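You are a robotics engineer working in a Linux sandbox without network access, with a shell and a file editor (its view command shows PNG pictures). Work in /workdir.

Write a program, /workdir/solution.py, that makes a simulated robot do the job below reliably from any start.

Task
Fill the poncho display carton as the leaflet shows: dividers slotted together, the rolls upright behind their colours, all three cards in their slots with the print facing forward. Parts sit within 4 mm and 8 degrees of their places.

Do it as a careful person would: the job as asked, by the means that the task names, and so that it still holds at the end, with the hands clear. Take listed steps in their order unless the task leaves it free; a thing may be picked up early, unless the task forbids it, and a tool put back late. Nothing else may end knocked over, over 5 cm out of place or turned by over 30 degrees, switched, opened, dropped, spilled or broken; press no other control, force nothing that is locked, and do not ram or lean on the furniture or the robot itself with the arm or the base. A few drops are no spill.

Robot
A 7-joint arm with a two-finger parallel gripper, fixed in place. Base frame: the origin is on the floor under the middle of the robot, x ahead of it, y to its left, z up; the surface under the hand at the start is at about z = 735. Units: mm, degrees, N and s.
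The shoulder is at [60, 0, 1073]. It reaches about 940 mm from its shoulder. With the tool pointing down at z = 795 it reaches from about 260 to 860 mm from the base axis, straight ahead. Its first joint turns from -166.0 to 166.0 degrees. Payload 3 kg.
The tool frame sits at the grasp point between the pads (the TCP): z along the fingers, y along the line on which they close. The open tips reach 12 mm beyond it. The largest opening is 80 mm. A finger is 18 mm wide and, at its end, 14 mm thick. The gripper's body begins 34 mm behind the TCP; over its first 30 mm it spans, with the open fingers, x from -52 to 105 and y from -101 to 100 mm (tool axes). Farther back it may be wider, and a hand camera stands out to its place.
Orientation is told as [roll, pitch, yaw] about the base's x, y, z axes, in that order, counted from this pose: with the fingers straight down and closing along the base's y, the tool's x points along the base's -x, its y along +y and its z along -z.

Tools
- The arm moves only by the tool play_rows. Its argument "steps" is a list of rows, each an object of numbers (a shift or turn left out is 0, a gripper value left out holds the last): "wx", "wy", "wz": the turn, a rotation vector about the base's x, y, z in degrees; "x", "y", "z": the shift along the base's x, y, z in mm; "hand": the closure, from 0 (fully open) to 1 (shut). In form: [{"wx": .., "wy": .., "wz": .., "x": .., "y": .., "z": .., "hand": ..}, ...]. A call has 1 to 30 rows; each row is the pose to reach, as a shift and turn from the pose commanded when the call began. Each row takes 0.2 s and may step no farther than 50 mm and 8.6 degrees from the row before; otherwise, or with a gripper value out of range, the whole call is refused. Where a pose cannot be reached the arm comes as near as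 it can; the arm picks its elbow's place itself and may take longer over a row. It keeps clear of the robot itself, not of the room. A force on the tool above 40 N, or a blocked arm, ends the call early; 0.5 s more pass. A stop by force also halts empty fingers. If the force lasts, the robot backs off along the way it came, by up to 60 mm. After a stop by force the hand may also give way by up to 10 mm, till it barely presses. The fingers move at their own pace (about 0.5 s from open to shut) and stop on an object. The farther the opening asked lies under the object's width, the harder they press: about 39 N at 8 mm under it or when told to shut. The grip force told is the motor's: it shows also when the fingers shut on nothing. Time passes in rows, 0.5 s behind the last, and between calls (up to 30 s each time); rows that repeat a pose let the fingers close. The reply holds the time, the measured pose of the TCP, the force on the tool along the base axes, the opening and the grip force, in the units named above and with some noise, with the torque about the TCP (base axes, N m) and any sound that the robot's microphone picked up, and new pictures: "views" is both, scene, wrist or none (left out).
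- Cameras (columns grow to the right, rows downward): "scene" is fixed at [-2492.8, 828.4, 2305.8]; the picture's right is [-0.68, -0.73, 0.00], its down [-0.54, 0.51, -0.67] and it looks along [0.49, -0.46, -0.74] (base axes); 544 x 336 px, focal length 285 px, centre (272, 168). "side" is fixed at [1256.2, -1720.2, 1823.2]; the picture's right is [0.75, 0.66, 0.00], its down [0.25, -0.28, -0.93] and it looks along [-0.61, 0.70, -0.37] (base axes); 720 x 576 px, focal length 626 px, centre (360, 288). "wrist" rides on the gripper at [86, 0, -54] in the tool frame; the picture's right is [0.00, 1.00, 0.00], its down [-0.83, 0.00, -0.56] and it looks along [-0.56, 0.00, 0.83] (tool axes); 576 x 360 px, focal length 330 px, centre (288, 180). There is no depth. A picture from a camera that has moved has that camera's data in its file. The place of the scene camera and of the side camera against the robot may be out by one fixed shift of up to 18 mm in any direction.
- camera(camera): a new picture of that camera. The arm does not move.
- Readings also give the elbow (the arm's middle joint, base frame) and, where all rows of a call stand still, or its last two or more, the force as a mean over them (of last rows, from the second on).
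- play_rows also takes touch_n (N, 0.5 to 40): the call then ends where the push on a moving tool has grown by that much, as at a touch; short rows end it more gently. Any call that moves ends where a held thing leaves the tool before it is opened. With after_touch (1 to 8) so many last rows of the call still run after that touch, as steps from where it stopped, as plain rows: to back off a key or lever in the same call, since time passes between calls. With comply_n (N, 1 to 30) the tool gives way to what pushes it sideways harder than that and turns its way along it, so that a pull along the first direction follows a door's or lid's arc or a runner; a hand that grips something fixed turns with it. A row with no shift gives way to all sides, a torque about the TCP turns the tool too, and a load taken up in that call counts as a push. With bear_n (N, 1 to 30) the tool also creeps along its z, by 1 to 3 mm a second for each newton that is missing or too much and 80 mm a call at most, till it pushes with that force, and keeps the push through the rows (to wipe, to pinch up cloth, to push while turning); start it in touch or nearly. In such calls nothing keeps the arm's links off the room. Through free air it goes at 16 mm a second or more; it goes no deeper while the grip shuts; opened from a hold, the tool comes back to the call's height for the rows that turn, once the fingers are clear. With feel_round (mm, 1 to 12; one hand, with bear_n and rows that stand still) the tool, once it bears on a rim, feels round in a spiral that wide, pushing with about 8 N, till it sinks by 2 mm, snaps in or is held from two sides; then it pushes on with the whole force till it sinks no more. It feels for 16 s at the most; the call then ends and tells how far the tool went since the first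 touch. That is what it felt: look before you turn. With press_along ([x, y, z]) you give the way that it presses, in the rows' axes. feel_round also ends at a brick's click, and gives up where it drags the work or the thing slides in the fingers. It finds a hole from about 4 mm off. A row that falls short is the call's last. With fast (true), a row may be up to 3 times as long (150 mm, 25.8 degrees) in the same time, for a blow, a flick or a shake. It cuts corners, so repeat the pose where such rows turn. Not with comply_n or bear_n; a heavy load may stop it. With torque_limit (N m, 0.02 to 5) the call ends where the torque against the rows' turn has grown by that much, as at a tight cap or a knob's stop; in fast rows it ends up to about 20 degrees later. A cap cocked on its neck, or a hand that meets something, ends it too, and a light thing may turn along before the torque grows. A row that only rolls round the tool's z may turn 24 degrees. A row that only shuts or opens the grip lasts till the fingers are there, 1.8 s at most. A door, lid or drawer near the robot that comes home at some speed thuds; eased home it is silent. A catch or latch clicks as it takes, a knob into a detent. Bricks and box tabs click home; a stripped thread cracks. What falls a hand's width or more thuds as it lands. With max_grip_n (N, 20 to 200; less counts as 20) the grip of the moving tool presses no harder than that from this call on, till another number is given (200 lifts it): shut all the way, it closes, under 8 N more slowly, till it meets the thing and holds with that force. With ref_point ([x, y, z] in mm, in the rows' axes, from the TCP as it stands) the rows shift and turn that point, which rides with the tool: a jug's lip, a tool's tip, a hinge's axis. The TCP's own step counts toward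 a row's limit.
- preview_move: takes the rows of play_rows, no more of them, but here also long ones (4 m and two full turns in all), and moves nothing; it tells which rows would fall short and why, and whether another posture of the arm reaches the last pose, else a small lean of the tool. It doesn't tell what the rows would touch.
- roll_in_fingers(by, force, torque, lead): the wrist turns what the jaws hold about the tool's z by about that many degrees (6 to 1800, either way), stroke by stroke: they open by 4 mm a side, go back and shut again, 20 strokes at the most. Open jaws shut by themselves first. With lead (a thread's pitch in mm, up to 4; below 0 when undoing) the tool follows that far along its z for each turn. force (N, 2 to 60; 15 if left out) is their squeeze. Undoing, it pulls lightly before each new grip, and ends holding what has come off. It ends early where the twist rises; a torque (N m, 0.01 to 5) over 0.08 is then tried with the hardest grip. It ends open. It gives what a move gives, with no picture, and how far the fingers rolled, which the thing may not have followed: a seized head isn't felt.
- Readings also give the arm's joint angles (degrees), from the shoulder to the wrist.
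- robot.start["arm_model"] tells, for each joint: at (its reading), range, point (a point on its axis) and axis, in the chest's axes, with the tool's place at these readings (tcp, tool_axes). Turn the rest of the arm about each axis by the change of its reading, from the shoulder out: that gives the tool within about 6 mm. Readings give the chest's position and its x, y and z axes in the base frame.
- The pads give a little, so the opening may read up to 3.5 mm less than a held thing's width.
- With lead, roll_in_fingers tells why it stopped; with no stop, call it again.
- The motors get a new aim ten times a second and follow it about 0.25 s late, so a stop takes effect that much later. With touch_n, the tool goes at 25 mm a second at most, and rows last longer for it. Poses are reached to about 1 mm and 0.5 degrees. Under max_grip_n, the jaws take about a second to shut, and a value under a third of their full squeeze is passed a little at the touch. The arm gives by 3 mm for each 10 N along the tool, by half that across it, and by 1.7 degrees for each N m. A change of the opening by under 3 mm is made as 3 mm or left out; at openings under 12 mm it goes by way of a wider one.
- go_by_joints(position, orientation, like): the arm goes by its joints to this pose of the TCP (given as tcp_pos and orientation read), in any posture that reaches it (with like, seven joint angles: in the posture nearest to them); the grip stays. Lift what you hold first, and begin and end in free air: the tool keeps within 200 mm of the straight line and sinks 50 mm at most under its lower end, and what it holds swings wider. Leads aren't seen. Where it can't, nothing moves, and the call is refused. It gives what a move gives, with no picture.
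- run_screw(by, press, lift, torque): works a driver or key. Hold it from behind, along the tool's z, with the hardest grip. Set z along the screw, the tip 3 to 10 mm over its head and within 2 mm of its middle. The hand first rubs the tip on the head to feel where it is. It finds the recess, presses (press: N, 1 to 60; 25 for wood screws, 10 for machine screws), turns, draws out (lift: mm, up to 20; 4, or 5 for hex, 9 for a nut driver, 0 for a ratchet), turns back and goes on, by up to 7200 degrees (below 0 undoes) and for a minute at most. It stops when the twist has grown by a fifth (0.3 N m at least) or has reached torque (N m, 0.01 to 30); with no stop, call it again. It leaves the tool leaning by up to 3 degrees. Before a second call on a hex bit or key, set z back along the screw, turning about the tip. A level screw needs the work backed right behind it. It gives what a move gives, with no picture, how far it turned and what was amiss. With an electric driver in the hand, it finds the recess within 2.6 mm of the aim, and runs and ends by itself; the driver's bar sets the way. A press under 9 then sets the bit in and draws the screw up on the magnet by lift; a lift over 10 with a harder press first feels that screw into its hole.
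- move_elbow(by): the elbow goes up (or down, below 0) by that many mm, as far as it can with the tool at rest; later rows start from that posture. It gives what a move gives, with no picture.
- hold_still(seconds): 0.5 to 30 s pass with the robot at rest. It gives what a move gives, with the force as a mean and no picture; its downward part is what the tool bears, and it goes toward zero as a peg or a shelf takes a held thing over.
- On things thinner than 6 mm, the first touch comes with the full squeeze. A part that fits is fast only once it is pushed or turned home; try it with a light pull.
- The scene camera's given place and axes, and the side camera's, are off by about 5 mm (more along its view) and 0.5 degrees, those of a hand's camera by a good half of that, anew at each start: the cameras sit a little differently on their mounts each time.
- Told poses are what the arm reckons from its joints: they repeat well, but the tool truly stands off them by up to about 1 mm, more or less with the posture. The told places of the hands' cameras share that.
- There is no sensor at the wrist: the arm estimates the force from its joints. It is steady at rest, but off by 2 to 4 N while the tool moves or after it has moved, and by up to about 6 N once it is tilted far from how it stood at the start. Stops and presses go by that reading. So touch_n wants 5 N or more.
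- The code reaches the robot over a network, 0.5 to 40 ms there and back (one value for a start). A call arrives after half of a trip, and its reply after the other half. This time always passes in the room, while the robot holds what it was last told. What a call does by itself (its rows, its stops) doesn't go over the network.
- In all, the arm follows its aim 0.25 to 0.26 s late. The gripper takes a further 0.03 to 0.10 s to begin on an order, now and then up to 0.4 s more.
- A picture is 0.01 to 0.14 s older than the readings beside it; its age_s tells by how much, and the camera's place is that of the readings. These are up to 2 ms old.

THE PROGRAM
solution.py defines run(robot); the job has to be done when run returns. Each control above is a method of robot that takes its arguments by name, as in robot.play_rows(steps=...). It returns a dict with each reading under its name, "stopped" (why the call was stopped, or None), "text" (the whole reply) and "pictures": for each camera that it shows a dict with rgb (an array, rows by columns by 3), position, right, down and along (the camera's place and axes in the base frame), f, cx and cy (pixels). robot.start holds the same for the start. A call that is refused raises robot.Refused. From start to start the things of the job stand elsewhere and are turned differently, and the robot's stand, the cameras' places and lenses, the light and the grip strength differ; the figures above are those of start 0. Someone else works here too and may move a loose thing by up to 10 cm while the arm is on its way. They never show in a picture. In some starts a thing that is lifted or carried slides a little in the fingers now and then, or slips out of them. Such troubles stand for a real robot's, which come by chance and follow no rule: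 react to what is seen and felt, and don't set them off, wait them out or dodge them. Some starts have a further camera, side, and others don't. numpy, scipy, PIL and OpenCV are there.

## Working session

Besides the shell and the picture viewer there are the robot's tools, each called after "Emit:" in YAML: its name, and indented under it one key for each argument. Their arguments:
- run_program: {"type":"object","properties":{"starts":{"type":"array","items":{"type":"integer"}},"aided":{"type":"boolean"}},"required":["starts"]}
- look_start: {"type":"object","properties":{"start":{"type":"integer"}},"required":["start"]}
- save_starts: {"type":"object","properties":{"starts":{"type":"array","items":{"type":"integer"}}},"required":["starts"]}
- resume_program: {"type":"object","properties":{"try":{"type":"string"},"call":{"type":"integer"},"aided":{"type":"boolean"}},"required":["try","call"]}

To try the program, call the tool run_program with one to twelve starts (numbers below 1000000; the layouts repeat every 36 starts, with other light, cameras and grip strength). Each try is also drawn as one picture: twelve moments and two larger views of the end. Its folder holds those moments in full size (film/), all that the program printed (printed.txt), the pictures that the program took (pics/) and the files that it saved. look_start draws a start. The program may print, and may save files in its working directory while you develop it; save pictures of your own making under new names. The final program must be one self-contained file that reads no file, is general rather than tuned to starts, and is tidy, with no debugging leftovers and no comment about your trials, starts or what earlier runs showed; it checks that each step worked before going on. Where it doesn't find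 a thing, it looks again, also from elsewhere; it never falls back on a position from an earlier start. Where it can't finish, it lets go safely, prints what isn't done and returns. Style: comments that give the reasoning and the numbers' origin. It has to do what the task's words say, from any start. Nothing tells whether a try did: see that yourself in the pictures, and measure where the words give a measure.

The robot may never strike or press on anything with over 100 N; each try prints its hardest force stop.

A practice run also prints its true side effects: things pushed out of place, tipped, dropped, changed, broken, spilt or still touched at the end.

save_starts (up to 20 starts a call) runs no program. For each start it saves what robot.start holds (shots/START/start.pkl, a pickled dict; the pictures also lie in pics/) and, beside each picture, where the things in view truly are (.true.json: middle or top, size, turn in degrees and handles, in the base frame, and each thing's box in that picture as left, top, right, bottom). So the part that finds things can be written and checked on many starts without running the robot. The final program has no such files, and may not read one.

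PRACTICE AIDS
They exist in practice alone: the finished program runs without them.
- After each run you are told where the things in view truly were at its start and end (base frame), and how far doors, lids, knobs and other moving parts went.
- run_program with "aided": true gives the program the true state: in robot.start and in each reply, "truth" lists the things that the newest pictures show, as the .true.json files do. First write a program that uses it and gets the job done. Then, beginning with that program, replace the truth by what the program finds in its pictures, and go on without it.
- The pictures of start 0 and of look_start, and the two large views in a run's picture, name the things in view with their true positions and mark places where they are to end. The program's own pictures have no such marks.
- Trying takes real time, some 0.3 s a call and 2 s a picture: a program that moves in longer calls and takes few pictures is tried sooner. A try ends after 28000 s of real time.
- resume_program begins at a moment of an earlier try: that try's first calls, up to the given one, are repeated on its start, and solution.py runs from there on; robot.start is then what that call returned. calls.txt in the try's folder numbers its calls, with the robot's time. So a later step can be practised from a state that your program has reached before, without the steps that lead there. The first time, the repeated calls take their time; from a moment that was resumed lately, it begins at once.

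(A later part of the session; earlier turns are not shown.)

```bash
cd /workdir && cp dev/snap/final_v18.py solution.py && wc -l solution.py src/*.py && cat dev/final.sh && sed -n 340,470p src/c_job.py
```

```text
  1926 solution.py
   459 src/a_base.py
   179 src/b2_fallen.py
   155 src/b_find.py
   554 src/c_job.py
   628 src/d_mend.py
    41 src/z_dev.py
  3942 total
#!/bin/bash
cd /workdir; cat src/a_base.py src/b_find.py src/b2_fallen.py src/c_job.py src/d_mend.py | grep -v "^ *log(" > solution.py; python3 -m py_compile solution.py; awk 'length>120{print FILENAME": "FNR}' solution.py; wc -l solution.py
        foot = self.see_sheet(sheet, self.mat @ spare_stand(sheet), 60)     # anywhere along the rails
        if foot is None:
            raise Trouble(f'the {sheet.name} is not in the spare stand')
        return self.take_sheet(sheet, foot)

    def enter_slot(self, sheet, grip, aside):
        """One attempt to lower the sheet into its slot; gives how far the hand stopped over its seat, or None.

        The slot is hardly longer than the sheet. So the sheet goes in tipped, one corner first and a little
        inward; it is then moved against that end of the slot and levelled, which brings the other corner in.
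        """
        arm, seat = self.arm, self.carton @ sheet.seat @ pose(0, aside)
        slot_depth, corner = RIM - sheet.seat[2, 3], pose(0, -sheet.tab / 2)
        tip, inward = np.degrees(min(14 / sheet.tab, 0.12)), min(3.0, sheet.tab / 50)

        def at(across, along, height, tip=0.0):
            return (seat @ pose(across, along, slot_depth) @ corner @ pose(rx=tip) @ inverse(corner)
                    @ pose(z=height) @ grip)

        # A tilted hand may come near the rim or the rolls before the sheet is home; it stops short of them.
        seated, obstacles = at(0, -0.7, -slot_depth), self.obstacles()
        lowest = next((up for up in range(-6, 24) if room_for(raised(seated, up), 14, obstacles) > 2), 24)
        deepest, hover = lowest - slot_depth, 35
        self.go(at(0, inward, 60, tip))
        # A corner that lands on the rim is lifted a little and tried beside, in steps of the slot's play.
        for across in (0, -0.6, 0.6, 0, -1.2, 1.2, -0.6, 0.6, -1.8, 1.8):
            self.move(at(across, inward, hover, tip), rest=2)
            entered = arm.move(at(across, inward, -4, tip), at(across, -1.5, -4, tip),
                               at(across, -1.0, max(-16, deepest), tip), at(across, -0.7, max(-22, deepest)),
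                               step=3, touch_n=8)
            log('tap', across, entered, apply(inverse(seat) @ arm.tool @ inverse(grip), (0, 0, 0)), (arm.tool - at(across, inward, 0, tip))[2, 3])
            if entered or abs((arm.tool - at(across, inward, 0, tip))[2, 3]) > 2:
                break
            hover = 6
        if entered and deepest < -22:
            arm.move(at(across, -0.7, deepest), step=4, touch_n=9)
        short = (arm.tool - seated)[2, 3]
        log('seated', sheet.name.replace(' ', '_'), across, lowest, entered, short, apply(inverse(seat) @ arm.tool @ inverse(grip), (0, 0, 0)))
        if entered and short < max(lowest + 3, 12):     # it may have slid down in the fingers by that much
            return short
        log('MISSED')
        self.move(raised(arm.aim, slot_depth + 30 - short), step=8)
        return None

    def insert_sheet(self, sheet, grip, side):
        """Lower the held sheet into its slot; gives how far the hand stopped over its seat.

        A miss means that the sheet has slid in the fingers or has met the slot's end. So it is squared up, the
        carton is measured again, and from the third attempt on the aim is varied along the slot.
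        A sheet that is taller than it is long would only turn farther when pressed on the mat, so it is taken anew.
        """
        for aside in (0, 0, 1.5, -1.5, 2.5, -2.5, 4, -4):
            self.check_carton(wrap(side + heading(sheet.seat), 45))
            short = self.enter_slot(sheet, grip, aside)
            if short is not None:
                return short
            if sheet.length > sheet.height:
                grip = self.level_on_mat(sheet, grip)
            else:
                grip, side = self.take_anew(sheet)
        raise Trouble(f'the {sheet.name} does not go into its slot')

    def press_home(self, sheet):
        """Press on the sheet's top with the shut fingertips; gives how high it stands over its seat."""
        arm, top = self.arm, self.carton @ sheet.seat @ pose(z=sheet.height + 12)
        # The hand keeps its long side along the carton's. On a short divider it presses with one fingertip.
        touching = top @ (pose(7, rz=90) if heading(sheet.seat) else pose()) @ DOWN
        arm.set_jaws(0, 20)
        self.go(within_reach(raised(touching, 32)))
        arm.move(raised(touching, 32), raised(touching, -6), step=3, touch_n=7)
        high = (arm.tool - touching)[2, 3]
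        log('pressed', high)
        self.move(within_reach(raised(touching, 35)))
        return high

    def fit_sheet(self, sheet, foot):
        """Take a sheet to its seat, to within 3 of the 4 mm allowed. One that jams is drawn out again."""
        for _ in range(3):
            high = self.insert_sheet(sheet, *self.take_sheet(sheet, foot))
            self.let_go(14)
            if abs(high) > 1.5:
                high = self.press_home(sheet)
            if abs(high) < 3.0:
                return
            log('NOT HOME')
            foot = raised(self.carton @ sheet.seat, high)
        raise Trouble(f'the {sheet.name} does not go home')


def spare_stand(sheet):
    """The empty stand with the most room round it: the second, as the first is close to the table's edge."""
    return DIVIDERS[0 if sheet is DIVIDERS[0] else 1].stand


# ---------------------------------------------------------------- fitting the rolls

class RollWork(Workplace):
    """Takes rolls that stand on the mat and puts them into their cells."""

    def __init__(self, robot):
        super().__init__(robot)
        self.false_caps = []    # seen as standing rolls, but not there to take: a leaning roll looks like that

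    def survey_rolls(self):
        """Find the rolls that stand on the mat. Two pictures must agree, or a cap at another height could mislead."""
        self.arm.set_jaws(80)
        views, sightings = [], []
        for point, yaw, distance, pitch in (((-30, -270), 0, 350, 12), ((-30, -240), 90, 430, 25),
                                            ((-30, -60), 0, 430, 20), ((-30, 0), 90, 430, 25)):
            views.append(self.look_at(self.mat, (*point, ROLL_HEIGHT), yaw, distance, pitch))
            sightings += find_rolls(views[-1], self.mat @ pose(-20, -130), 260, 380)
            self.rolls = []
            for roll in sightings:
                u, v, _ = apply(inverse(self.carton), roll.place)
                outside = abs(u) > CARTON_DEPTH / 2 or abs(v) > CARTON_WIDTH / 2
                known = any(np.linalg.norm(roll.place - other.place) < 30 for other in self.rolls + self.false_caps)
                if outside and not known and sum(roll_shows(view, roll) for view in views) > 1:
                    self.rolls.append(roll)
                    self.tints.setdefault(roll.colour, roll.tint)
            log('rolls', len(self.rolls), 'empty', len(self.empty_cells())) if len(views) > 1 else 0
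            if len(self.rolls) >= len(self.empty_cells()):
                return

    def rolls_in_carton(self):
        """The rolls that are seen upright in cells, by the cells' names."""
        self.arm.set_jaws(80)
        seen = {}
        for yaw, distance, pitch in ((90, 330, 25), (0, 380, 25)):
            view = self.look_at(self.carton, (0, 0, RIM), yaw, distance, pitch)
            self.follow_carton(view, self.carton)
            seen.update({cell.name: roll for roll in find_rolls(view, self.carton @ pose(z=4), 70, 95)
```

```bash
cd /workdir && cat src/a_base.py
```

```text
"""Fill the poncho display carton as its leaflet shows.

The leaflet's order is kept: the two long dividers, the three short ones slotted over them, the rolls by colour
from left to right (yellow, red, blue, green), the header card, the ONE SIZE card and the NEW card.

The slots leave about half a millimetre of play, and the cameras' told places are several millimetres off. So the
wrist camera is first calibrated on the carton's rim, and the carton is measured anew before each part goes in.
Parts are lowered with a limit on the force, and the depth at which they stop tells whether they are home. A part
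that slips out of the fingers is searched for and brought back to where the ordinary steps can take it.

Units are mm, degrees and N. Poses are 4 x 4 matrices in the base frame, unless a comment names another:
  carton  origin on the mat under the carton's middle; u (its x) toward its back, v (its y) to the left
  mat     the same axes, but tied to the mat with its stands; the carton is loose and may move against it
  foot    a part's own frame: origin in the middle of its underside, z up; a sheet's x is its normal
A "sheet" is a divider or a card, and a "grip" is the tool's pose in a part's foot frame. Sizes of the parts and of
the mat are those of the kit, measured in calibrated pictures and by touch; those of the robot are from its
description and from robot.start["arm_model"].
"""
from collections import Counter, namedtuple
from contextlib import suppress
from functools import partial
from itertools import product
from operator import itemgetter

import cv2
import numpy as np
from scipy.optimize import least_squares
from scipy.spatial import cKDTree
from scipy.spatial.transform import Rotation


class Trouble(Exception):
    """A step did not work out; the text says which."""


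class Lost(Trouble):
    """The held thing has left the fingers."""


class Stuck(Trouble):
    """Trying again would not help."""


# ---------------------------------------------------------------- geometry

first = itemgetter(0)


def pose(x=0.0, y=0.0, z=0.0, rx=0.0, ry=0.0, rz=0.0):
    """A pose that is turned about x, y, z in that order, then shifted. Arrays give a stack of poses."""
    values = np.stack(np.broadcast_arrays(x, y, z, rx, ry, rz), -1)
    T = np.zeros((*values.shape[:-1], 4, 4))
    T[..., :3, :3] = Rotation.from_euler('xyz', values[..., 3:], degrees=True).as_matrix()
    T[..., :3, 3], T[..., 3, 3] = values[..., :3], 1.0
    return T


def apply(T, points):
    return np.asarray(points, float) @ T[:3, :3].T + T[:3, 3]


def inverse(T):
    return np.linalg.inv(T)


def unit(vector):
    return np.asarray(vector, float) / np.linalg.norm(vector)


def wrap(angle, middle=0.0):
    return (angle - middle + 180.0) % 360.0 - 180.0 + middle


def heading(T):
    return np.degrees(np.arctan2(T[1, 0], T[0, 0]))


def raised(T, by):
    return pose(z=by) @ T


def difference(start, goal):
    """The shift and the rotation vector from one pose to another."""
    return goal[:3, 3] - start[:3, 3], Rotation.from_matrix(goal[:3, :3] @ start[:3, :3].T).as_rotvec(degrees=True)


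def between(start, goal, part):
    shift, turn = difference(start, goal)
    T = pose(*(start[:3, 3] + part * shift))
    T[:3, :3] = Rotation.from_rotvec(part * turn, degrees=True).as_matrix() @ start[:3, :3]
    return T


def unlike(tool, others, distance):
    """Whether a tool pose differs from all the others by that distance, or by 18 degrees in direction."""
    return all(np.linalg.norm((tool - other)[:3, 3]) > distance or tool[:3, 2] @ other[:3, 2] < 0.95
               for other in others)


def nearest_on_path(path, T):
    options = []
    for start, goal in zip(path, path[1:]):
        way = goal[:3, 3] - start[:3, 3]
        options.append(between(start, goal, np.clip(way @ (T - start)[:3, 3] / (way @ way + 1e-9), 0, 1)))
    return min(options, key=lambda option: np.linalg.norm((option - T)[:3, 3]))


def shift_grid(half_x, half_y, pitch):
    """A grid of points in the x-y plane, round the origin."""
    x, y = (np.arange(-half, half + pitch / 2, pitch) for half in (half_x, half_y))
    return np.stack([*np.meshgrid(x, y, indexing='ij'), np.zeros((len(x), len(y)))], -1)


# ---------------------------------------------------------------- the arm

DOWN = np.diag([-1.0, 1.0, -1.0, 1.0])          # the tool's pose at orientation [0, 0, 0]
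SHOULDER = np.array([60.0, 0.0, 1073.0])
WRIST_IN_TOOL = np.array([0.0, 0.0, -210.4])    # the point of the last axis that is level with the sixth
WRIST_OFFSET, FOREARM, UPPER_ARM = 88.0, 392.8, 326.6
STRETCH_LIMIT = 710.0                           # the two links' length, less a margin for the elbow's stop


def wrist_of(tool):
    """How far the arm has to stretch for a tool pose, and the angles of its last two joints there.

    This takes the fifth joint as straight, so that the arm is a plane triangle. The forearm's axis is set
    off from that triangle's side by 12 degrees.
    """
    x, y, z = (SHOULDER - tool[:3, 3]) @ tool[:3, :3] - WRIST_IN_TOOL
    aside = np.hypot(x, y) - WRIST_OFFSET
    stretch = np.hypot(aside, z)
    at_wrist = np.arccos(np.clip((FOREARM ** 2 - UPPER_ARM ** 2 + stretch ** 2) / (2 * FOREARM * stretch), -1, 1))
    return stretch, np.degrees(np.arctan2(aside, -z) - at_wrist) - 12.0, wrap(-np.degrees(np.arctan2(y, x)), -45.0)


def reachable(tool):
    """Whether the wrist stays off the robot's own column, and its joints some degrees within their ranges."""
    stretch, sixth, seventh = wrist_of(tool)
    off_base = np.hypot(*apply(tool, WRIST_IN_TOOL)[:2]) > 240.0
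    return off_base and 230.0 <= stretch <= STRETCH_LIMIT and -27.0 <= sixth <= 170.0 and -203.0 <= seventh <= 115.0


def within_reach(tool):
    """The pose, drawn toward the shoulder on its level as far as it takes to reach it."""
    inward = unit([*(SHOULDER - tool[:3, 3])[:2], 0.0])
    for distance in range(0, 200, 5):
        nearer = pose(*(distance * inward)) @ tool
        if wrist_of(nearer)[0] <= STRETCH_LIMIT:
            break
    return nearer


def dipped(tool):
    """The pose for a move by the joints. A hand that points ahead has its wrist near a stop, so it is dipped."""
    lean = np.degrees(np.arccos(np.clip(-tool[2, 2], -1, 1)))
    turned = tool.copy()
    if lean > 48:
        turn = (lean - 30) * unit(np.cross(tool[:3, 2], (0, 0, -1)))
        turned[:3, :3] = Rotation.from_rotvec(turn, degrees=True).as_matrix() @ tool[:3, :3]
    return turned


def hand_boxes(opening):
    """The hand's half on its +y side, as boxes in the tool frame: fingertip, finger, body, camera, wrist."""
    pad = opening / 2
    return np.array([((-9, pad, -8), (9, pad + 15, 12)), ((-11, pad, -34), (11, pad + 24, -8)),
                     ((-52, 0, -120), (33, 101, -34)), ((33, 0, -120), (105, 50, -38)),
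                     ((-55, 0, -270), (55, 55, -120))])


def hand_corners(tool, opening):
    half = np.array([corner for box in hand_boxes(opening) for corner in product(*box.T)])
    return apply(tool, np.vstack([half, half * (1, -1, 1)]))


def room_for(tool, opening, points):
    """The least distance from the hand to some points."""
    seen = apply(inverse(tool), points)
    seen[:, 1] = np.abs(seen[:, 1])
    return min(np.linalg.norm(np.maximum(low - seen, seen - high).clip(0), axis=1).min()
               for low, high in hand_boxes(opening))


class Arm:
    """Moves the tool to poses, watches over what it holds and takes the wrist camera's pictures."""

    def __init__(self, robot):
        self.robot = robot
        self.mount = np.eye(4)      # the wrist camera's true pose against its told one
        self.held_width = None
        self.unreached = []         # poses of which the arm fell short
        self.note(robot.start)
        self.aim = self.tool        # the commanded pose, from which the rows count

    def note(self, reply):
        self.reply = reply
        self.tool = pose(*reply['tcp_pos'], *reply['orientation']) @ DOWN
        self.opening = reply['gripper_width']
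        self.stopped = reply.get('stopped')

    def check_hold(self):
        left = 'left the tool' in (self.stopped or '')
        if left:
            self.aim = self.tool
        if self.held_width is not None and (left or self.opening < 0.3 * self.held_width):
            self.held_width = None
            raise Lost('it slipped out of the fingers')

    def move(self, *path, step=40.0, opening=None, rest=0, **options):
        """Go through the poses in straight lines, then rest for some rows. False if the robot stopped on the way."""
        poses, last = [], self.aim
        for goal in path:
            # A row may step 50 mm and 8.6 degrees, and a call may have 30 rows.
            shift, turn = difference(last, goal)
            count = int(max(np.linalg.norm(shift) / step, np.linalg.norm(turn) / 7.0)) + 1
            poses += [between(last, goal, part) for part in np.arange(1, count + 1) / count]
            last = goal
        poses += [last] * rest
        for index in range(0, len(poses), 30):
            batch, rows = poses[index:index + 30], []
            for T in batch:
                values = np.concatenate(difference(self.aim, T)).tolist()
                rows.append(dict(zip(('x', 'y', 'z', 'wx', 'wy', 'wz'), values)))
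                if opening is not None:
                    rows[-1]['hand'] = max(0.0, 1.0 - opening / 80.0)
            self.note(self.robot.play_rows(steps=rows, **options))
            self.aim = nearest_on_path([self.aim] + batch, self.tool) if self.stopped else batch[-1]
            if not self.stopped and np.linalg.norm((self.tool - self.aim)[:3, 3]) > 10.0:
                self.aim, self.stopped = self.tool, 'short of its aim'
                self.unreached.append(batch[-1])
            self.check_hold()
            if self.stopped:
                return False
        return True

    def swing(self, goal):
        """Go by the joints through free air. This sets the elbow upright, which wanders off in long rows."""
        wrist = apply(goal, WRIST_IN_TOOL) - SHOULDER
        like = [np.degrees(np.arctan2(wrist[1], wrist[0])), 20, 0, 110, 0, 55, wrist_of(goal)[2]]
        turn = Rotation.from_matrix((goal @ DOWN)[:3, :3]).as_euler('xyz', degrees=True)
        try:
            self.note(self.robot.go_by_joints(position=goal[:3, 3].tolist(), orientation=turn.tolist(),
                                              like=[float(angle) for angle in like]))
        except self.robot.Refused:
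            log('REFUSED')
            # Go in rows instead, turning the way round that keeps the last joint within its range.
            long_way = abs(like[6] - wrist_of(self.aim)[2]) > 180
            return self.move(between(self.aim, goal, 0.5) @ pose(rz=180 * long_way), goal)
        self.aim = self.tool if self.stopped else goal
        self.check_hold()
        return not self.stopped

    def bear_down(self, shift):
        """Go sideways by a little while pressing down, with twice the error of the force reading."""
        self.note(self.robot.play_rows(steps=[{'x': float(shift[0]), 'y': float(shift[1])}] * 2,
                                       bear_n=8, press_along=[0, 0, -1]))
        self.aim = self.tool
        self.check_hold()

    def set_jaws(self, opening, squeeze=200):
        """Open or shut at rest; such a row lasts until the fingers are there."""
        self.held_width = None
        if abs(self.opening - opening) > 1.0:
            self.move(rest=1, opening=opening, max_grip_n=squeeze)

    def grasp(self, width, squeeze):
        """Shut the jaws; True if they hold something of that width. The pads give by up to 3.5 mm."""
        self.set_jaws(0, squeeze)
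        if self.stopped:        # a jolt at the first touch halts the fingers before they press
            self.set_jaws(0, squeeze)
        if not self.stopped and max(1.0, width - 4.0) < self.opening < width + 2.0:
            self.held_width = self.opening
        return self.held_width is not None

    def look(self):
        """A wrist picture. It is older than the readings, so the arm first rests for two rows."""
        self.move(rest=2, views='wrist')
        return View(self.reply['pictures']['wrist'], self.tool, self.mount)


# ---------------------------------------------------------------- pictures

CAMERA_IN_TOOL = np.array([86.0, 0.0, -54.0])
CAMERA_TILT = 34.2
RED, GREEN, BLUE = 0, 1, 2


class View:
    """One wrist picture, with the camera's pose.

    Colours are compared as ratios (differences of logarithms), because light and colour cast vary.
    The 10 levels that are added before each logarithm keep the grain of dark pixels out.
    """

    def __init__(self, picture, tool, mount):
        self.rgb = np.asarray(picture['rgb'], np.float32)
        self.focal = picture['f']
        self.centre = np.array([picture['cx'], picture['cy']]) - 0.5    # counted from the first pixel's middle
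        axes = np.array([picture['right'], picture['down'], picture['along']]).T
        self.told = pose(*apply(tool, CAMERA_IN_TOOL))
        self.told[:3, :3] = Rotation.from_matrix(axes).as_matrix()
        self.camera = self.told @ mount

    def project(self, points, camera=None):
        seen = apply(inverse(self.camera if camera is None else camera), points)
        return self.centre + self.focal * seen[..., :2] / np.maximum(seen[..., 2:], 1.0)

    def colours(self, points):
        """The colours at a grid of points; NaN outside the picture."""
        pixels = self.project(points).astype(np.float32)
        flat = pixels.reshape(-1, pixels.shape[-2], 2)
        found = cv2.remap(self.rgb, flat[..., 0], flat[..., 1], cv2.INTER_LINEAR,
                          borderMode=cv2.BORDER_CONSTANT, borderValue=(np.nan,) * 3)
        return found.reshape(*pixels.shape[:-1], 3)

    def plan(self, frame, half_x, half_y, pitch):
        """The picture as a map of the frame's x-y plane, with the x of its rows and the y of its columns."""
        grid = shift_grid(half_x, half_y, pitch)
        return self.colours(apply(frame, grid)), grid[:, 0, 0], grid[0, :, 1]

    def on_level(self, pixel, z):
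        """Where the ray through a pixel meets the level z."""
        ray = self.camera[:3, :3] @ [*((np.asarray(pixel) - self.centre) / self.focal), 1.0]
        return self.camera[:3, 3] + ray * (z - self.camera[2, 3]) / ray[2]


def looking_at(target, yaw, distance, pitch=0.0):
    """The tool pose that has the target in the middle of the wrist picture."""
    tool = pose(rz=yaw) @ pose(ry=pitch) @ DOWN
    tilt = np.radians(CAMERA_TILT)
    spot = CAMERA_IN_TOOL + distance * np.array([-np.sin(tilt), 0.0, np.cos(tilt)])
    tool[:3, 3] = target - tool[:3, :3] @ spot
    return tool


def shifted(image, rows, columns):
    """image[r + rows, c + columns] at each place r, c; 0 beyond the border."""
    move = np.float32([[1, 0, -columns], [0, 1, -rows]])
    return cv2.warpAffine(image, move, image.shape[1::-1])


def fall_along(view, frame, spots, across, along, channel, search):
    """Where one colour channel falls most steeply across a line, within `search` mm of each of the spots.

    Gives the offsets along `across` and the falls (log ratio over 2.4 mm), 0 where none is seen.
    The profiles are sampled every 0.1 mm, and reach 15 samples beyond the search on each side.
    """
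    offsets = np.arange(-search - 1.5, search + 1.55, 0.1)
    grid = (spots[:, None, None] + np.linspace(-1, 1, 7)[:, None, None] * along + offsets[:, None] * across)
    level = view.colours(apply(frame, grid))[..., channel].mean(1)
    whole = np.isfinite(level).all(1)
    level = np.nan_to_num(level)
    slope = -np.gradient(cv2.GaussianBlur(level, (0, 1), 4.0, borderType=cv2.BORDER_REPLICATE), axis=1)
    best = 15 + slope[:, 15:-15].argmax(1)
    index = np.arange(len(spots))
    fall = np.log((level[index, best - 12] + 10) / (level[index, best + 12] + 10))
    inside = (best > 15) & (best < len(offsets) - 16)
    return offsets[best], np.where(whole & inside, fall, 0.0)


# ---------------------------------------------------------------- seeing the carton and the mat

TABLE = 735.0           # the table's height in the base frame
TABLE_TO_MAT = 11.0     # the mat lies on a board
RIM = 63.0              # the carton's height
# Four edges on the rim keep their contrast in any light: the outer ones of the white strips in the long walls,
# where blue falls, and of the brown liner in the short walls, where red falls toward the green skin.
# The liner's spots leave out the places where the dividers meet it.
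WHITE_EDGE, LINER_EDGE = 82.0, 111.3
Edge = namedtuple('Edge', 'spots across channel')
RIM_EDGES = ([Edge([(side * WHITE_EDGE, v, RIM) for v in range(-105, 106, 10)], (side, 0, 0), BLUE)
              for side in (-1, 1)]
             + [Edge([(u, side * LINER_EDGE, RIM) for u in (-70, -60, -50, -40, -13, -4, 4, 13, 40, 50, 60, 70)],
                     (0, side, 0), RED) for side in (-1, 1)])
# The mat's front and left edges, where the wooden board gives way to blue.
MAT_EDGES = [Edge([(-181.5, v, 0) for v in range(10, 401, 15)], (1, 0, 0), RED),
             Edge([(u, 415.0, 0) for u in range(-170, 101, 15)], (0, -1, 0), RED)]


def spot_carton(view, rim_z):
    """The carton frame, roughly: the place and turn at which the weakest of the rim's four edges shows best."""
    middle = view.on_level(view.centre, rim_z)
    matches, pitch = [], 2.0
    for yaw in range(0, 180, 2):
        frame = pose(*middle, rz=yaw)
        colours, x, y = view.plan(frame, 400, 400, pitch)
        level = np.log(colours + 10)
        blue, green = level[..., BLUE].copy(), level[..., GREEN] - level[..., RED]
        score = np.inf
        for side in (-1, 1):
            # Each contrast is averaged along its wall, over 210 and 140 mm.
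            white = np.clip(np.nan_to_num(blue - shifted(blue, 2 * side, 0)), -0.5, 0.5)
            white = cv2.dilate(cv2.blur(white, (105, 1)), np.ones((3, 1)))
            liner = np.clip(np.nan_to_num(green - shifted(green, 0, -2 * side)), -0.5, 0.5)
            liner = cv2.dilate(cv2.blur(liner, (1, 71)), np.ones((1, 3)))
            score = np.minimum(score, np.minimum(shifted(white, side * (WHITE_EDGE - 2) / pitch, 0),
                                                 shifted(liner, 0, side * (LINER_EDGE + 2) / pitch)))
        row, column = np.unravel_index(score.argmax(), score.shape)
        matches.append((score[row, column], frame @ pose(x[row], y[column], -RIM)))
    carton = max(matches, key=first)[1]
    # The rim looks the same from behind; the carton's front is the side toward the robot.
    return carton if carton[:2, 0] @ carton[:2, 3] > 0 else carton @ pose(rz=180)


def edge_marks(view, frame, edges, search):
    """Pixels where an edge shows with a contrast of a quarter or more, each with its edge's point and direction."""
    marks = []
    for spots, across, channel in edges:
        spots, across = np.array(spots, float), np.array(across)
        along = np.abs(across[[1, 0, 2]])
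        offset, fall = fall_along(view, frame, spots, across, 4.0 * along, channel, search)
        pixels = view.project(apply(frame, spots + offset[:, None] * across))
        marks += [(*pixel, *spot, *along) for pixel, spot in zip(pixels[fall > 0.25], spots[fall > 0.25])]
    return np.array(marks).reshape(-1, 8)


def mark_errors(view, camera, frame, marks):
    """How many pixels each mark lies beside its edge."""
    start = view.project(apply(frame, marks[:, 2:5]), camera)
    way = view.project(apply(frame, marks[:, 2:5] + marks[:, 5:]), camera) - start
    off = marks[:, :2] - start
    return (way[:, 0] * off[:, 1] - way[:, 1] * off[:, 0]) / np.linalg.norm(way, axis=1)


def fit_edges(view, frame, edges, searches, free_height=False):
    """The frame whose edges fit one picture, sought ever more narrowly, and how many marks agree with it.

    The count is that of the edges along x or of those along y, whichever is less. The loss is a robust one,
    as fingers and parts hide stretches of the edges.
    """
    for search in searches:
        marks = edge_marks(view, frame, edges, search)
        if len(marks) < 12:
            return frame, 0

        def moved(p):
            return frame @ pose(p[0], p[1], p[3] * free_height, rz=p[2])

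        fit = least_squares(lambda p: np.r_[mark_errors(view, view.camera, moved(p), marks), 0.02 * p],
                            np.zeros(4), loss='soft_l1', f_scale=0.3)
        frame = moved(fit.x)
    return frame, int(marks[np.abs(fit.fun[:-4]) < 0.8, 5:7].sum(0).min())


def fit_mount(views, cartons):
    """The camera's true place on its mount, the carton frame and the median error, from several views of the rim."""
    marks = [edge_marks(view, carton, RIM_EDGES, 1.5) for view, carton in zip(views, cartons)]

    def unpack(p):
        return pose(*p[:6]), cartons[0] @ pose(*p[6:9], rz=p[9])

    def errors(p):
        mount, carton = unpack(p)
        return np.concatenate([mark_errors(view, view.told @ mount, carton, seen)
                               for view, seen in zip(views, marks)])

    fit = least_squares(errors, np.zeros(10), loss='soft_l1', f_scale=0.3)
    fit = least_squares(errors, fit.x, loss='cauchy', f_scale=0.4)
    return *unpack(fit.x), np.median(np.abs(fit.fun))
```

```bash
cd /workdir && sed -n 1,340p src/c_job.py
```

```text
# ---------------------------------------------------------------- the workplace

TRAVEL = 230.0      # the TCP's height over the mat on its way: a held roll then passes 50 mm over those that stand
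# In the mat frame: the front of the first stand, the board's front, back and sides, and the table's front.
FRONT_RAIL, BOARD_FRONT, BOARD_BACK, BOARD_SIDE, TABLE_FRONT = -163.0, -185.0, 145.0, 421.0, -225.0
CARTON_DEPTH, CARTON_WIDTH = 180.0, 230.0
RIM_OUTLINE = np.array([(u, side * CARTON_WIDTH / 2, RIM) for side in (-1, 1) for u in range(-90, 91, 10)]
                       + [(side * CARTON_DEPTH / 2, v, RIM) for side in (-1, 1) for v in range(-110, 111, 10)])
# The leaflet stands behind the mat and leans back by 30 degrees.
LEAFLET = np.array([(167 + 0.58 * z, v, z) for v in range(-210, 211, 15) for z in range(0, 200, 15)])


class Workplace:
    """Knows where things are, and moves the hand among them."""

    def __init__(self, robot):
        self.arm = Arm(robot)
        self.carton = self.mat = None
        self.rolls = []         # those that stand on the mat
        self.fallen = []        # the foot frames of those that don't
        self.done = []          # the names of the parts that are in the carton
        self.tints = {}         # how each part's colour looks in this light
        self.put_back = None    # a function that puts the held part safely away
        self.travel = TRAVEL

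    def at_travel_height(self, tool):
        return within_reach(raised(dipped(tool), max(0.0, self.carton[2, 3] + self.travel - tool[2, 3])))

    def approachable(self, tool):
        """Whether the arm can come down to a pose from travel height without its last joint running out."""
        high = self.at_travel_height(tool)
        (*_, before), (*_, after) = wrist_of(high), wrist_of(tool)
        return (reachable(high) and reachable(raised(tool, 40)) and abs(after - before) < 90 and -195 < after < 108
                and unlike(tool, self.arm.unreached, 100))

    def move(self, *path, **options):
        """A move that nothing should stop."""
        if not self.arm.move(*path, **options):
            raise Trouble(f'the arm was {self.arm.stopped}')

    def go(self, tool):
        """Up, across and down to a pose in free air."""
        arm = self.arm
        if arm.aim[2, 3] < self.carton[2, 3] + self.travel - 15:
            self.move(self.at_travel_height(arm.aim))
        high = self.at_travel_height(tool)
        if not arm.swing(high):
            raise Trouble(f'the arm was {arm.stopped}')
        if tool[2, 3] < high[2, 3] - 1:
            self.move(tool, touch_n=15)

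    def let_go(self, opening):
        self.arm.set_jaws(opening)
        self.move(within_reach(raised(self.arm.aim, 40)), step=12)
        self.travel = TRAVEL

    def look_at(self, frame, point, yaw, distance, pitch=0.0):
        self.go(looking_at(apply(frame, point), heading(frame) + yaw, distance, pitch))
        return self.arm.look()

    def on_plan(self, frame):
        """A frame's u and v on the mat."""
        return (inverse(self.mat) @ frame)[:2, 3]

    def empty_cells(self):
        return [cell for cell in CELLS if cell.name not in self.done]

    def roll_outlines(self, but=None):
        places = ([roll.place for roll in self.rolls if roll is not but]
                  + [apply(self.carton, cell.place) for cell in CELLS if cell.name in self.done])
        return ([place + ROLL_OUTLINE for place in places]
                + [apply(foot, ROLL_OUTLINE) for foot in self.fallen if foot is not but])

    def obstacles(self, but=None):
        """Points on all that a hand may meet when it works from above."""
        return np.vstack([apply(self.mat, LEAFLET), apply(self.carton, RIM_OUTLINE), *self.roll_outlines(but)])

    def panels(self, but=None):
        """The carton's walls, the edges of board and table, the rails and the sheets: foot frame, length, height."""
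        panels = ([(self.carton @ pose(u), CARTON_WIDTH, RIM) for u in (-90, -79, 79, 90)]
                  + [(self.carton @ pose(0, v, rz=90), CARTON_DEPTH, RIM) for v in (-113, 113)]
                  + [(self.mat @ pose(BOARD_FRONT, z=-TABLE_TO_MAT), 2 * BOARD_SIDE, TABLE_TO_MAT),
                     (self.mat @ pose(TABLE_FRONT, z=-TABLE_TO_MAT - 30), 1000, 30)])
        for sheet in DIVIDERS + CARDS:
            panels += [(self.mat @ sheet.stand @ pose(u), sheet.rail, RAIL) for u in (-8, 8)]
            if sheet is not but:
                foot = self.carton @ sheet.seat if sheet.name in self.done else self.mat @ sheet.stand
                panels.append((foot, sheet.length, sheet.height))
        return panels

    def clutter(self, but=None):
        """Points on all that a hand may meet when it comes in low; too close for a finger to fit between."""
        return np.vstack([self.obstacles(but), *(apply(foot, patch(length / 2, height % 11, height, pitch=11))
                                                 for foot, length, height in self.panels(but))])

    def room(self, tool, opening, clutter):
        """How far the hand stays from the clutter, the board and the table; 0 out of reach."""
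        u, v, z = apply(inverse(self.mat), hand_corners(tool, opening)).T
        off_board = np.max([z, BOARD_FRONT - u, u - BOARD_BACK, np.abs(v) - BOARD_SIDE], 0)
        off_ground = np.minimum(off_board, np.maximum(z + TABLE_TO_MAT, TABLE_FRONT - u)).min()
        return min(off_ground, room_for(tool, opening, clutter)) if off_ground > 0 and reachable(tool) else 0.0

    def free_spot(self, footprint, grip, opening, clutter):
        """A frame well within the mat, near the robot, with room for a held thing and for the hand."""
        taken = cKDTree(clutter[:, :2])
        places = product(range(-145, 110, 25), range(-380, 200, 20), range(-180, 180, 30))
        for u, v, turn in sorted(places, key=lambda p: np.linalg.norm(apply(self.mat, (*p[:2], 0))) + abs(p[2])):
            spot, on_mat = self.mat @ pose(u, v, rz=turn), apply(pose(u, v, rz=turn), footprint)
            if (-175 < on_mat[:, 0].min() and on_mat[:, 0].max() < 130 and on_mat[:, 1].min() > -400
                    and taken.query(apply(spot, footprint)[:, :2])[0].min() > 16
                    and self.room(spot @ grip, opening, clutter) > 6 and self.approachable(spot @ grip)):
                return spot
        raise Trouble('there is no room on the mat')

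    def find_carton(self):
        """Find the carton from where the hand is, or else along an arc round the robot."""
        arm, rim_z = self.arm, TABLE + TABLE_TO_MAT + RIM
        azimuth = np.degrees(np.arctan2(arm.tool[1, 3], arm.tool[0, 3]))
        for turn in (None, 0, 30, -30, 60, -60):
            if turn is not None:
                arm.swing(looking_at(apply(pose(rz=azimuth + turn), [610, 0, rim_z]), azimuth + turn, 460, 10))
            view = arm.look()
            carton, agree = fit_edges(view, spot_carton(view, rim_z), RIM_EDGES, (5.0, 2.0), True)
            log('spot', agree)
            if agree >= 16:     # two thirds of the marks on the short walls
                self.carton = carton
                return
        raise Trouble('the carton was not found')

    def calibrate(self):
        """Measure the camera's mount and the carton together.

        The hand turns and tilts between the views: an error of the mount turns with it, the carton doesn't.
        If the carton is moved meanwhile the views disagree, and it begins anew.
        """
        for _ in range(3):
            self.find_carton()
            views, cartons = [], []
            for point, yaw, distance, pitch in (((0, 0), -60, 280, 0), ((0, 90), 0, 300, 0), ((0, -90), 0, 300, 0),
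                                                ((-110, 0), 90, 300, 0), ((50, 0), 90, 300, 0), ((0, 0), 90, 270, 30),
                                                ((0, 0), 180, 280, 0), ((0, 0), 180, 260, 20)):
                view = self.look_at(self.carton, (*point, RIM), yaw, distance, pitch)
                # The mount's error shifts the carton by up to 15 mm from view to view, so each finds it afresh.
                carton, agree = fit_edges(view, spot_carton(view, self.carton[2, 3] + RIM), RIM_EDGES,
                                          (5.0, 3.0, 1.5), True)
                if agree >= 12:
                    views.append(view)
                    cartons.append(carton)
            if len(views) >= 6:
                mount, carton, error = fit_mount(views, cartons)
                log('cal', len(views), error, mount[:3, 3], carton[:3, 3], heading(carton))
                if error < 0.4:     # pixels, which are about a millimetre each
                    self.arm.mount, self.carton = mount, carton
                    return
        raise Trouble('the views of the carton do not agree')

    def follow_carton(self, view, guess):
        """Measure the carton near a guess; True if a third of the short walls shows, as a held part hides much."""
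        carton, agree = fit_edges(view, guess, RIM_EDGES, (4.0, 1.5))
        log('track', agree, (inverse(self.carton) @ carton)[:2, 3], heading(inverse(self.carton) @ carton))
        if agree >= 8:
            self.carton = carton
        return agree >= 8

    def check_carton(self, yaw):
        """Measure the carton anew, and search for it if it has been moved.

        The hand is turned as it will be for the next step, so that the arm's own errors are much the same.
        """
        for _ in range(2):
            for distance, pitch in ((300, 0), (400, 25)):
                if self.follow_carton(self.look_at(self.carton, (0, 0, RIM), yaw, distance, pitch), self.carton):
                    return
            for side in (0, 60, -60):
                view = self.look_at(self.carton, (0, side, RIM), yaw, 450, 25)
                if self.follow_carton(view, spot_carton(view, self.carton[2, 3] + RIM)):
                    log('CARTON MOVED')
                    break
        raise Trouble('the carton was not found')

    def find_mat(self, guess):
        """Measure the mat by its front and left edges; gives the picture, which shows the stands.

        If the edges aren't near the guess, the sheets in their stands are sought from higher up for a better one.
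        """
        waiting = [sheet for sheet in DIVIDERS + CARDS if sheet.name not in self.done]
        grid = shift_grid(120, 120, 2.0)

        def match(view, mat):
            shift, clarity = peak(grid, sum(outline_score(view, mat @ sheet.stand, sheet, grid, 2.0, False)
                                            for sheet in waiting))
            return clarity, mat @ pose(*shift)

        self.arm.set_jaws(80)
        for pitch in (0, 10, 20):
            view = self.look_at(guess, (-50, 275, 56), 0, 335, pitch / 2)
            mat, agree = fit_edges(view, guess, MAT_EDGES, (12.0, 2.0))
            log('rack', (inverse(guess) @ mat)[:3, 3], agree)
            if agree >= 10:     # half of the marks on the left edge
                self.mat = mat
                return view
            view = self.look_at(guess, (-40, 275, 56), 0, 450, pitch)
            guess = max((match(view, guess @ pose(rz=turn)) for turn in range(-20, 21, 2)), key=first)[1]
        raise Trouble('the stands were not found')

    def learn_tints(self, view):
        """Note the sheets' tints while they are in their stands, in case one has to be searched for."""
        def tint(sheet):
            face = patch(0.4 * sheet.length, 0.6 * sheet.height, 0.9 * sheet.height)
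            return np.nanmedian(tint_of(view.colours(apply(self.mat @ sheet.stand, face))), 0)

        brown = np.median([tint(sheet) for sheet in DIVIDERS], 0)
        self.tints.update({sheet.name: tint(sheet) if is_card(sheet) else brown for sheet in DIVIDERS + CARDS})


# ---------------------------------------------------------------- fitting the dividers and cards
# The force reading is off by up to 4 N in motion, so a touch is taken at 7 to 9 N, well under what harms card.

class SheetWork(Workplace):
    """Takes sheets from their stands by their faces and puts them into their slots."""

    def see_sheet(self, sheet, foot, reach=25, least=0.28):
        """The frame, shifted along its y by up to `reach` to where the sheet stands; None if it is not there.

        Its outline has to show with the `least` contrast: as a rule, about half of that which counts in full.
        """
        self.arm.set_jaws(80)
        for distance, pitch in ((260, 0), (300, 12)):
            view = self.look_at(foot, (0, 0, sheet.height), 0, distance, pitch)
            grid = shift_grid(3 + sheet.height / 15, reach, 0.4)    # it may lean by 4 degrees in its gap
            shift, clarity = peak(grid, outline_score(view, foot, sheet, grid, 1.0))
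            log('sheet', sheet.name.replace(' ', '_'), shift, clarity)
            if clarity > least:
                return foot @ pose(0, shift[1])
        return None

    def plan_grip(self, sheet, foot):
        """The grip nearest to the middle and to upright with which the arm reaches both the stand and the slot.

        Where reach is short, the hand tilts toward the robot in the sheet's plane, and the sheet is leaned as far
        as its stand allows. The last divider is always leaned, to keep the hand off the header card behind it.
        Gives the grip, the foot frame so leaned, and which way the hand is turned.
        """
        seat, obstacles = self.carton @ sheet.seat, self.obstacles()
        leans = (-3.5,) if sheet is DIVIDERS[-1] else (0.0, -2.5)
        options = [(tilt + shift / 3 - lean - depth / 2 + (side < 0), tilt, shift, lean, depth, side)
                   for tilt in range(0, 48, 3) for shift in range(0, sheet.length // 2 - 12, 6)
                   for lean in leans for depth in sheet.depths for side in (90, -90)]
        for _, tilt, shift, lean, depth, side in sorted(options):
            grip = pose(0, -shift, sheet.height - depth, rx=tilt) @ pose(rz=side) @ DOWN
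            leaning = foot @ pose(ry=lean)
            tools = leaning @ grip, raised(seat @ grip, 24)     # the last 24 mm may be left to press_home
            if (all(reachable(raised(tool, up)) for tool in tools for up in (0, 25))
                    and all(room_for(tool, THICKNESS, obstacles) > 2 for tool in tools)
                    and room_for(grip, 20, edge_of(sheet, sheet.height)) > 3):
                log('grip', sheet.name, tilt, side, lean, shift, depth)
                return grip, leaning, side
        raise Trouble(f'the {sheet.name} is out of reach')

    def take_sheet(self, sheet, foot):
        """Grip a sheet and draw it out of its stand; gives the grip and which way the hand is turned."""
        arm = self.arm
        grip, foot, side = self.plan_grip(sheet, foot)
        tool = foot @ grip
        # Wide enough for a leaning sheet, and narrow enough to pass between the dividers, 43 mm apart.
        arm.set_jaws(18 + sheet.height / 5 if is_card(sheet) else 22)
        # To the last divider, and from it, the hand passes 15 mm farther in front of the header card.
        aside = pose(*(foot[:3, 0] * (-15 if sheet is DIVIDERS[-1] else 0)))
        above = tool @ pose(z=-46)
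        self.go(within_reach(aside @ tool @ pose(z=-70)))
        self.move(aside @ above, above, tool, touch_n=8)
        if not arm.grasp(THICKNESS, 40):
            raise Trouble(f'the fingers missed the {sheet.name}')
        # The pads centre the sheet between them; in its plane, the hand's measured error stays in the grip.
        shift, turn = difference(grip, inverse(foot) @ arm.tool)
        grip = pose(0, *(grip[1:3, 3] + shift[1:]), rx=turn[0]) @ pose(*-grip[:3, 3]) @ grip
        self.travel = TRAVEL + sheet.height / 3
        self.put_back = partial(self.put_in_stand, sheet, grip)
        self.move(foot @ pose(z=RAIL + 4) @ inverse(foot) @ tool, step=6)
        self.move(within_reach(aside @ foot @ pose(z=40) @ inverse(foot) @ tool), step=15)
        return grip, side

    def settle(self, standing):
        """Lower the held sheet onto its foot; gives how far over the pose the hand then stands.

        A sheet that hangs askew is turned square in the fingers by this, but its corner sticks and
        stops each push after a few degrees. So the push is renewed until the hand sinks no more.
        """
        arm = self.arm
        self.go(raised(standing, 45))
        for _ in range(10):
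            level = arm.tool[2, 3]
            arm.move(raised(standing, (arm.tool - standing)[2, 3] + 3), raised(standing, -12), step=3, touch_n=12)
            log('levelled', (arm.tool - standing)[2, 3])
            if arm.tool[2, 3] > level - 1:
                break
        return (arm.tool - standing)[2, 3]

    def level_on_mat(self, sheet, grip):
        """Stand the held sheet on the mat, which squares it up and shows how far it has slid; gives the new grip."""
        spot = self.free_spot(edge_of(sheet, 0), grip, THICKNESS, self.clutter(sheet))
        grip = raised(grip, self.settle(spot @ grip))
        self.put_back = partial(self.put_in_stand, sheet, grip)
        return grip

    def feel_for_gap(self, across, tall):
        """Move the held sheet over a rail, in steps smaller than its play in the gap, until it sinks.

        A tall one would only lean, so it is lifted for each step.
        """
        arm = self.arm
        for _ in range(20):
            level = arm.tool[2, 3]
            if tall:
                self.move(raised(arm.aim, 4))
            arm.bear_down(0.6 * across)
            if arm.tool[2, 3] < level - 2.5:
                return True
        return False

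    def put_in_stand(self, sheet, grip):
        """Set the held sheet on the near rail of the spare stand, find the gap from there and let go."""
        arm, stand = self.arm, self.mat @ spare_stand(sheet)
        for beside in (-5, -8, -3):
            on_rail = stand @ pose(beside, z=RAIL) @ grip
            self.settle(on_rail)
            found = self.feel_for_gap(stand[:3, 0], grip[2, 3] > 50)
            arm.bear_down((0, 0))
            log('STAND', beside + (arm.tool - on_rail)[:3, 3] @ stand[:3, 0], RAIL + (arm.tool - on_rail)[2, 3])
            if found or (arm.tool - on_rail)[2, 3] < 3 - RAIL:
                break
        arm.set_jaws(14)
        self.move(arm.aim @ pose(z=-40), step=12)

    def take_anew(self, sheet):
        """Put the held sheet into the spare stand, where it drops square, and take it from there."""
        self.put_back()
        foot = self.see_sheet(sheet, self.mat @ spare_stand(sheet), 60)     # anywhere along the rails
```

```bash
cd /workdir && cat dev/ed.py && cat dev/x_anew.py && cat dev/cards.py && cat dev/build.sh && python3 - <<'E'
p='src/c_job.py'
s=open(p).read()
old="""            hover = 6
        if entered and deepest"""
new="""            hover = 6
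            arm.aim = arm.tool      # count from where the tool is, or the arm's error would add up from stop to stop
        if entered and deepest"""
assert s.count(old)==1
open(p,'w').write(s.replace(old,new))
E
sed -n 360,378p src/c_job.py
```

```text
def sub(f, a, b, n=1):
    s=open(f).read(); assert s.count(a)>=1, (f,a); open(f,'w').write(s.replace(a,b,n))
def between(f, a, b, new):
    s=open(f).read(); i=s.index(a); j=s.index(b,i+1) if b else len(s); open(f,'w').write(s[:i]+new+s[j:])
A,B,B2,C,D='src/a_base.py','src/b_find.py','src/b2_fallen.py','src/c_job.py','src/d_mend.py'


# experiment: the small cards miss their slots twice; the rolls are left out
_enter, _count = Job.enter_slot, Counter()
def enter_slot(self, sheet, grip, aside):
    _count[sheet.name] += 1
    if sheet.length < sheet.height and _count[sheet.name] <= 2:
        aside = (7, -7)[(_count[sheet.name] + len(sheet.name)) % 2]; log('FORCED', aside)
    else:
        aside = 0 if _count[sheet.name] <= 4 else aside
    return _enter(self, sheet, grip, aside)
Job.enter_slot = enter_slot
def do(self):
    self.calibrate(); self.learn_tints(self.find_mat(self.carton)); self.survey_rolls()
    self.fit_sheets(DIVIDERS); self.fit_sheets(CARDS); self.check_cards()
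    self.done += [c.name for c in CELLS]
Job.do = do
import sys,re,glob
# the small cards' attempts, one line each
for f in sorted(glob.glob(f'runs/{sys.argv[1]}*/log.txt')):
    print('==',f.split('/')[1]); on=False; line=''
    for l in open(f):
        w=l.split()
        if l.startswith('## sheet'):
            on=w[2] in('NEW_card','ONE_SIZE_card')
            if line: print(line); line=''
            if on:
                a=re.search(r'\[([^\]]*)\]',l)[1].split(); line=f'{w[2][:3]} at({float(a[0]):.0f},{float(a[1]):.1f})'
        elif not on: continue
        elif l.startswith('## grip'): line+=' grip '+','.join(w[-5:])+' |'
        elif l.startswith('## FORCED'): line+=f' F{w[2]}'
        elif l.startswith('## tap'): line+=f" {float(w[-1]):.1f}"
        elif l.startswith('## seated'): line+=f' | {w[5][0]} low{w[4]} {float(w[6]):.0f}'
        elif l.startswith('## STAND'): line+=f' stand({w[2]},{w[3]})'
        elif l.startswith('## pressed'): line+=f' pressed {w[2]}'
        elif l.startswith('## TROUBLE'): line+=' T:'+l[11:50].strip()
        elif 'passed its limit' in l: line+=' LIMIT@'+w[2].split('/')[-1]
    if line: print(line)
#!/bin/bash
cd /workdir; cat src/a_base.py src/b_find.py src/b2_fallen.py src/c_job.py src/d_mend.py $@ src/z_dev.py > solution.py; python3 -m py_compile solution.py
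        seated, obstacles = at(0, -0.7, -slot_depth), self.obstacles()
        lowest = next((up for up in range(-6, 24) if room_for(raised(seated, up), 14, obstacles) > 2), 24)
        deepest, hover = lowest - slot_depth, 35
        self.go(at(0, inward, 60, tip))
        # A corner that lands on the rim is lifted a little and tried beside, in steps of the slot's play.
        for across in (0, -0.6, 0.6, 0, -1.2, 1.2, -0.6, 0.6, -1.8, 1.8):
            self.move(at(across, inward, hover, tip), rest=2)
            entered = arm.move(at(across, inward, -4, tip), at(across, -1.5, -4, tip),
                               at(across, -1.0, max(-16, deepest), tip), at(across, -0.7, max(-22, deepest)),
                               step=3, touch_n=8)
            log('tap', across, entered, apply(inverse(seat) @ arm.tool @ inverse(grip), (0, 0, 0)), (arm.tool - at(across, inward, 0, tip))[2, 3])
            if entered or abs((arm.tool - at(across, inward, 0, tip))[2, 3]) > 2:
                break
            hover = 6
            arm.aim = arm.tool      # count from where the tool is, or the arm's error would add up from stop to stop
        if entered and deepest < -22:
            arm.move(at(across, -0.7, deepest), step=4, touch_n=9)
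        short = (arm.tool - seated)[2, 3]
        log('seated', sheet.name.replace(' ', '_'), across, lowest, entered, short, apply(inverse(seat) @ arm.tool @ inverse(grip), (0, 0, 0)))
```

```bash
cd /workdir && dev/build.sh dev/x_anew.py && cat src/z_dev.py
```

```text
# ======== development wrapper ========
import pickle, sys, traceback
np.set_printoptions(precision=2, suppress=True, linewidth=200)
_LOG, _PICS, _N = [], [], [0]
def _fmt(a): return f'{a:.2f}' if isinstance(a, (float, np.floating)) else str(a)
def log(*a): _LOG.append('## ' + ' '.join(map(_fmt, a)))
class _Spy:
    def __init__(s, robot): s._r = robot; s.start = robot.start; s.Refused = robot.Refused
    def __getattr__(s, name):
        f = getattr(s._r, name)
        def call(**kw):
            r = f(**kw); _N[0] += 1
            who = '/'.join(fr.name for fr in traceback.extract_stack()[:-1] if fr.name not in ('run', 'do', '<module>', 'move') and fr.filename == __file__)[-60:]
            job = _JOB[0]; p = np.array(r.get('tcp_pos', [0, 0, 0]))
            if job is not None and job.carton is not None: p = apply(inverse(job.carton), p)
            k = {a: b for a, b in kw.items() if a not in ('steps', 'position', 'orientation', 'like', 'views')}
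            line = f"{_N[0]} t={r.get('time_s')} {who} {k or ''} p={p} F={r.get('contact_force')} w={r.get('gripper_width')} g={r.get('grip_force')} q3={r.get('joint angles', [0]*7)[2]}"
            if r.get('stopped'): line += ' STOP: ' + (r['stopped'][:17] + ' touch' if 'as much as was asked' in r['stopped'] else r['stopped'][:200])
            for l in r.get('text', '').split('\n'):
                if 'sound' in l.lower() or 'heard' in l.lower(): line += ' | ' + l
            if r.get('pictures', {}).get('wrist') is not None:
                q = r['pictures']['wrist']; line += f' PIC {len(_PICS)}'
                _PICS.append(dict(q, rgb=np.asarray(q['rgb'], np.uint8), name=who.replace('/look', '').split('/')[-1], who=who, call=_N[0], tool=pose(*r['tcp_pos'], *r['orientation']) @ DOWN,
                                  width=r['gripper_width'], mount=job.arm.mount, bench=job.carton, truth=r.get('truth')))
            _LOG.append(line)
            return r
        return call
_JOB = [None]
_init = Job.__init__
def _init2(self, robot): _init(self, robot); _JOB[0] = self
Job.__init__ = _init2
_run = run
def run(robot):
    try: _run(_Spy(robot))
    except Exception: log(traceback.format_exc()); print(traceback.format_exc()[-120:])
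    finally:
        open('log.txt', 'w').write('\n'.join(_LOG) + '\n')
        for p in _PICS: p['rgb'] = cv2.imencode('.png', p['rgb'])[1]
        pickle.dump(_PICS, open('pics.pkl', 'wb'))
```

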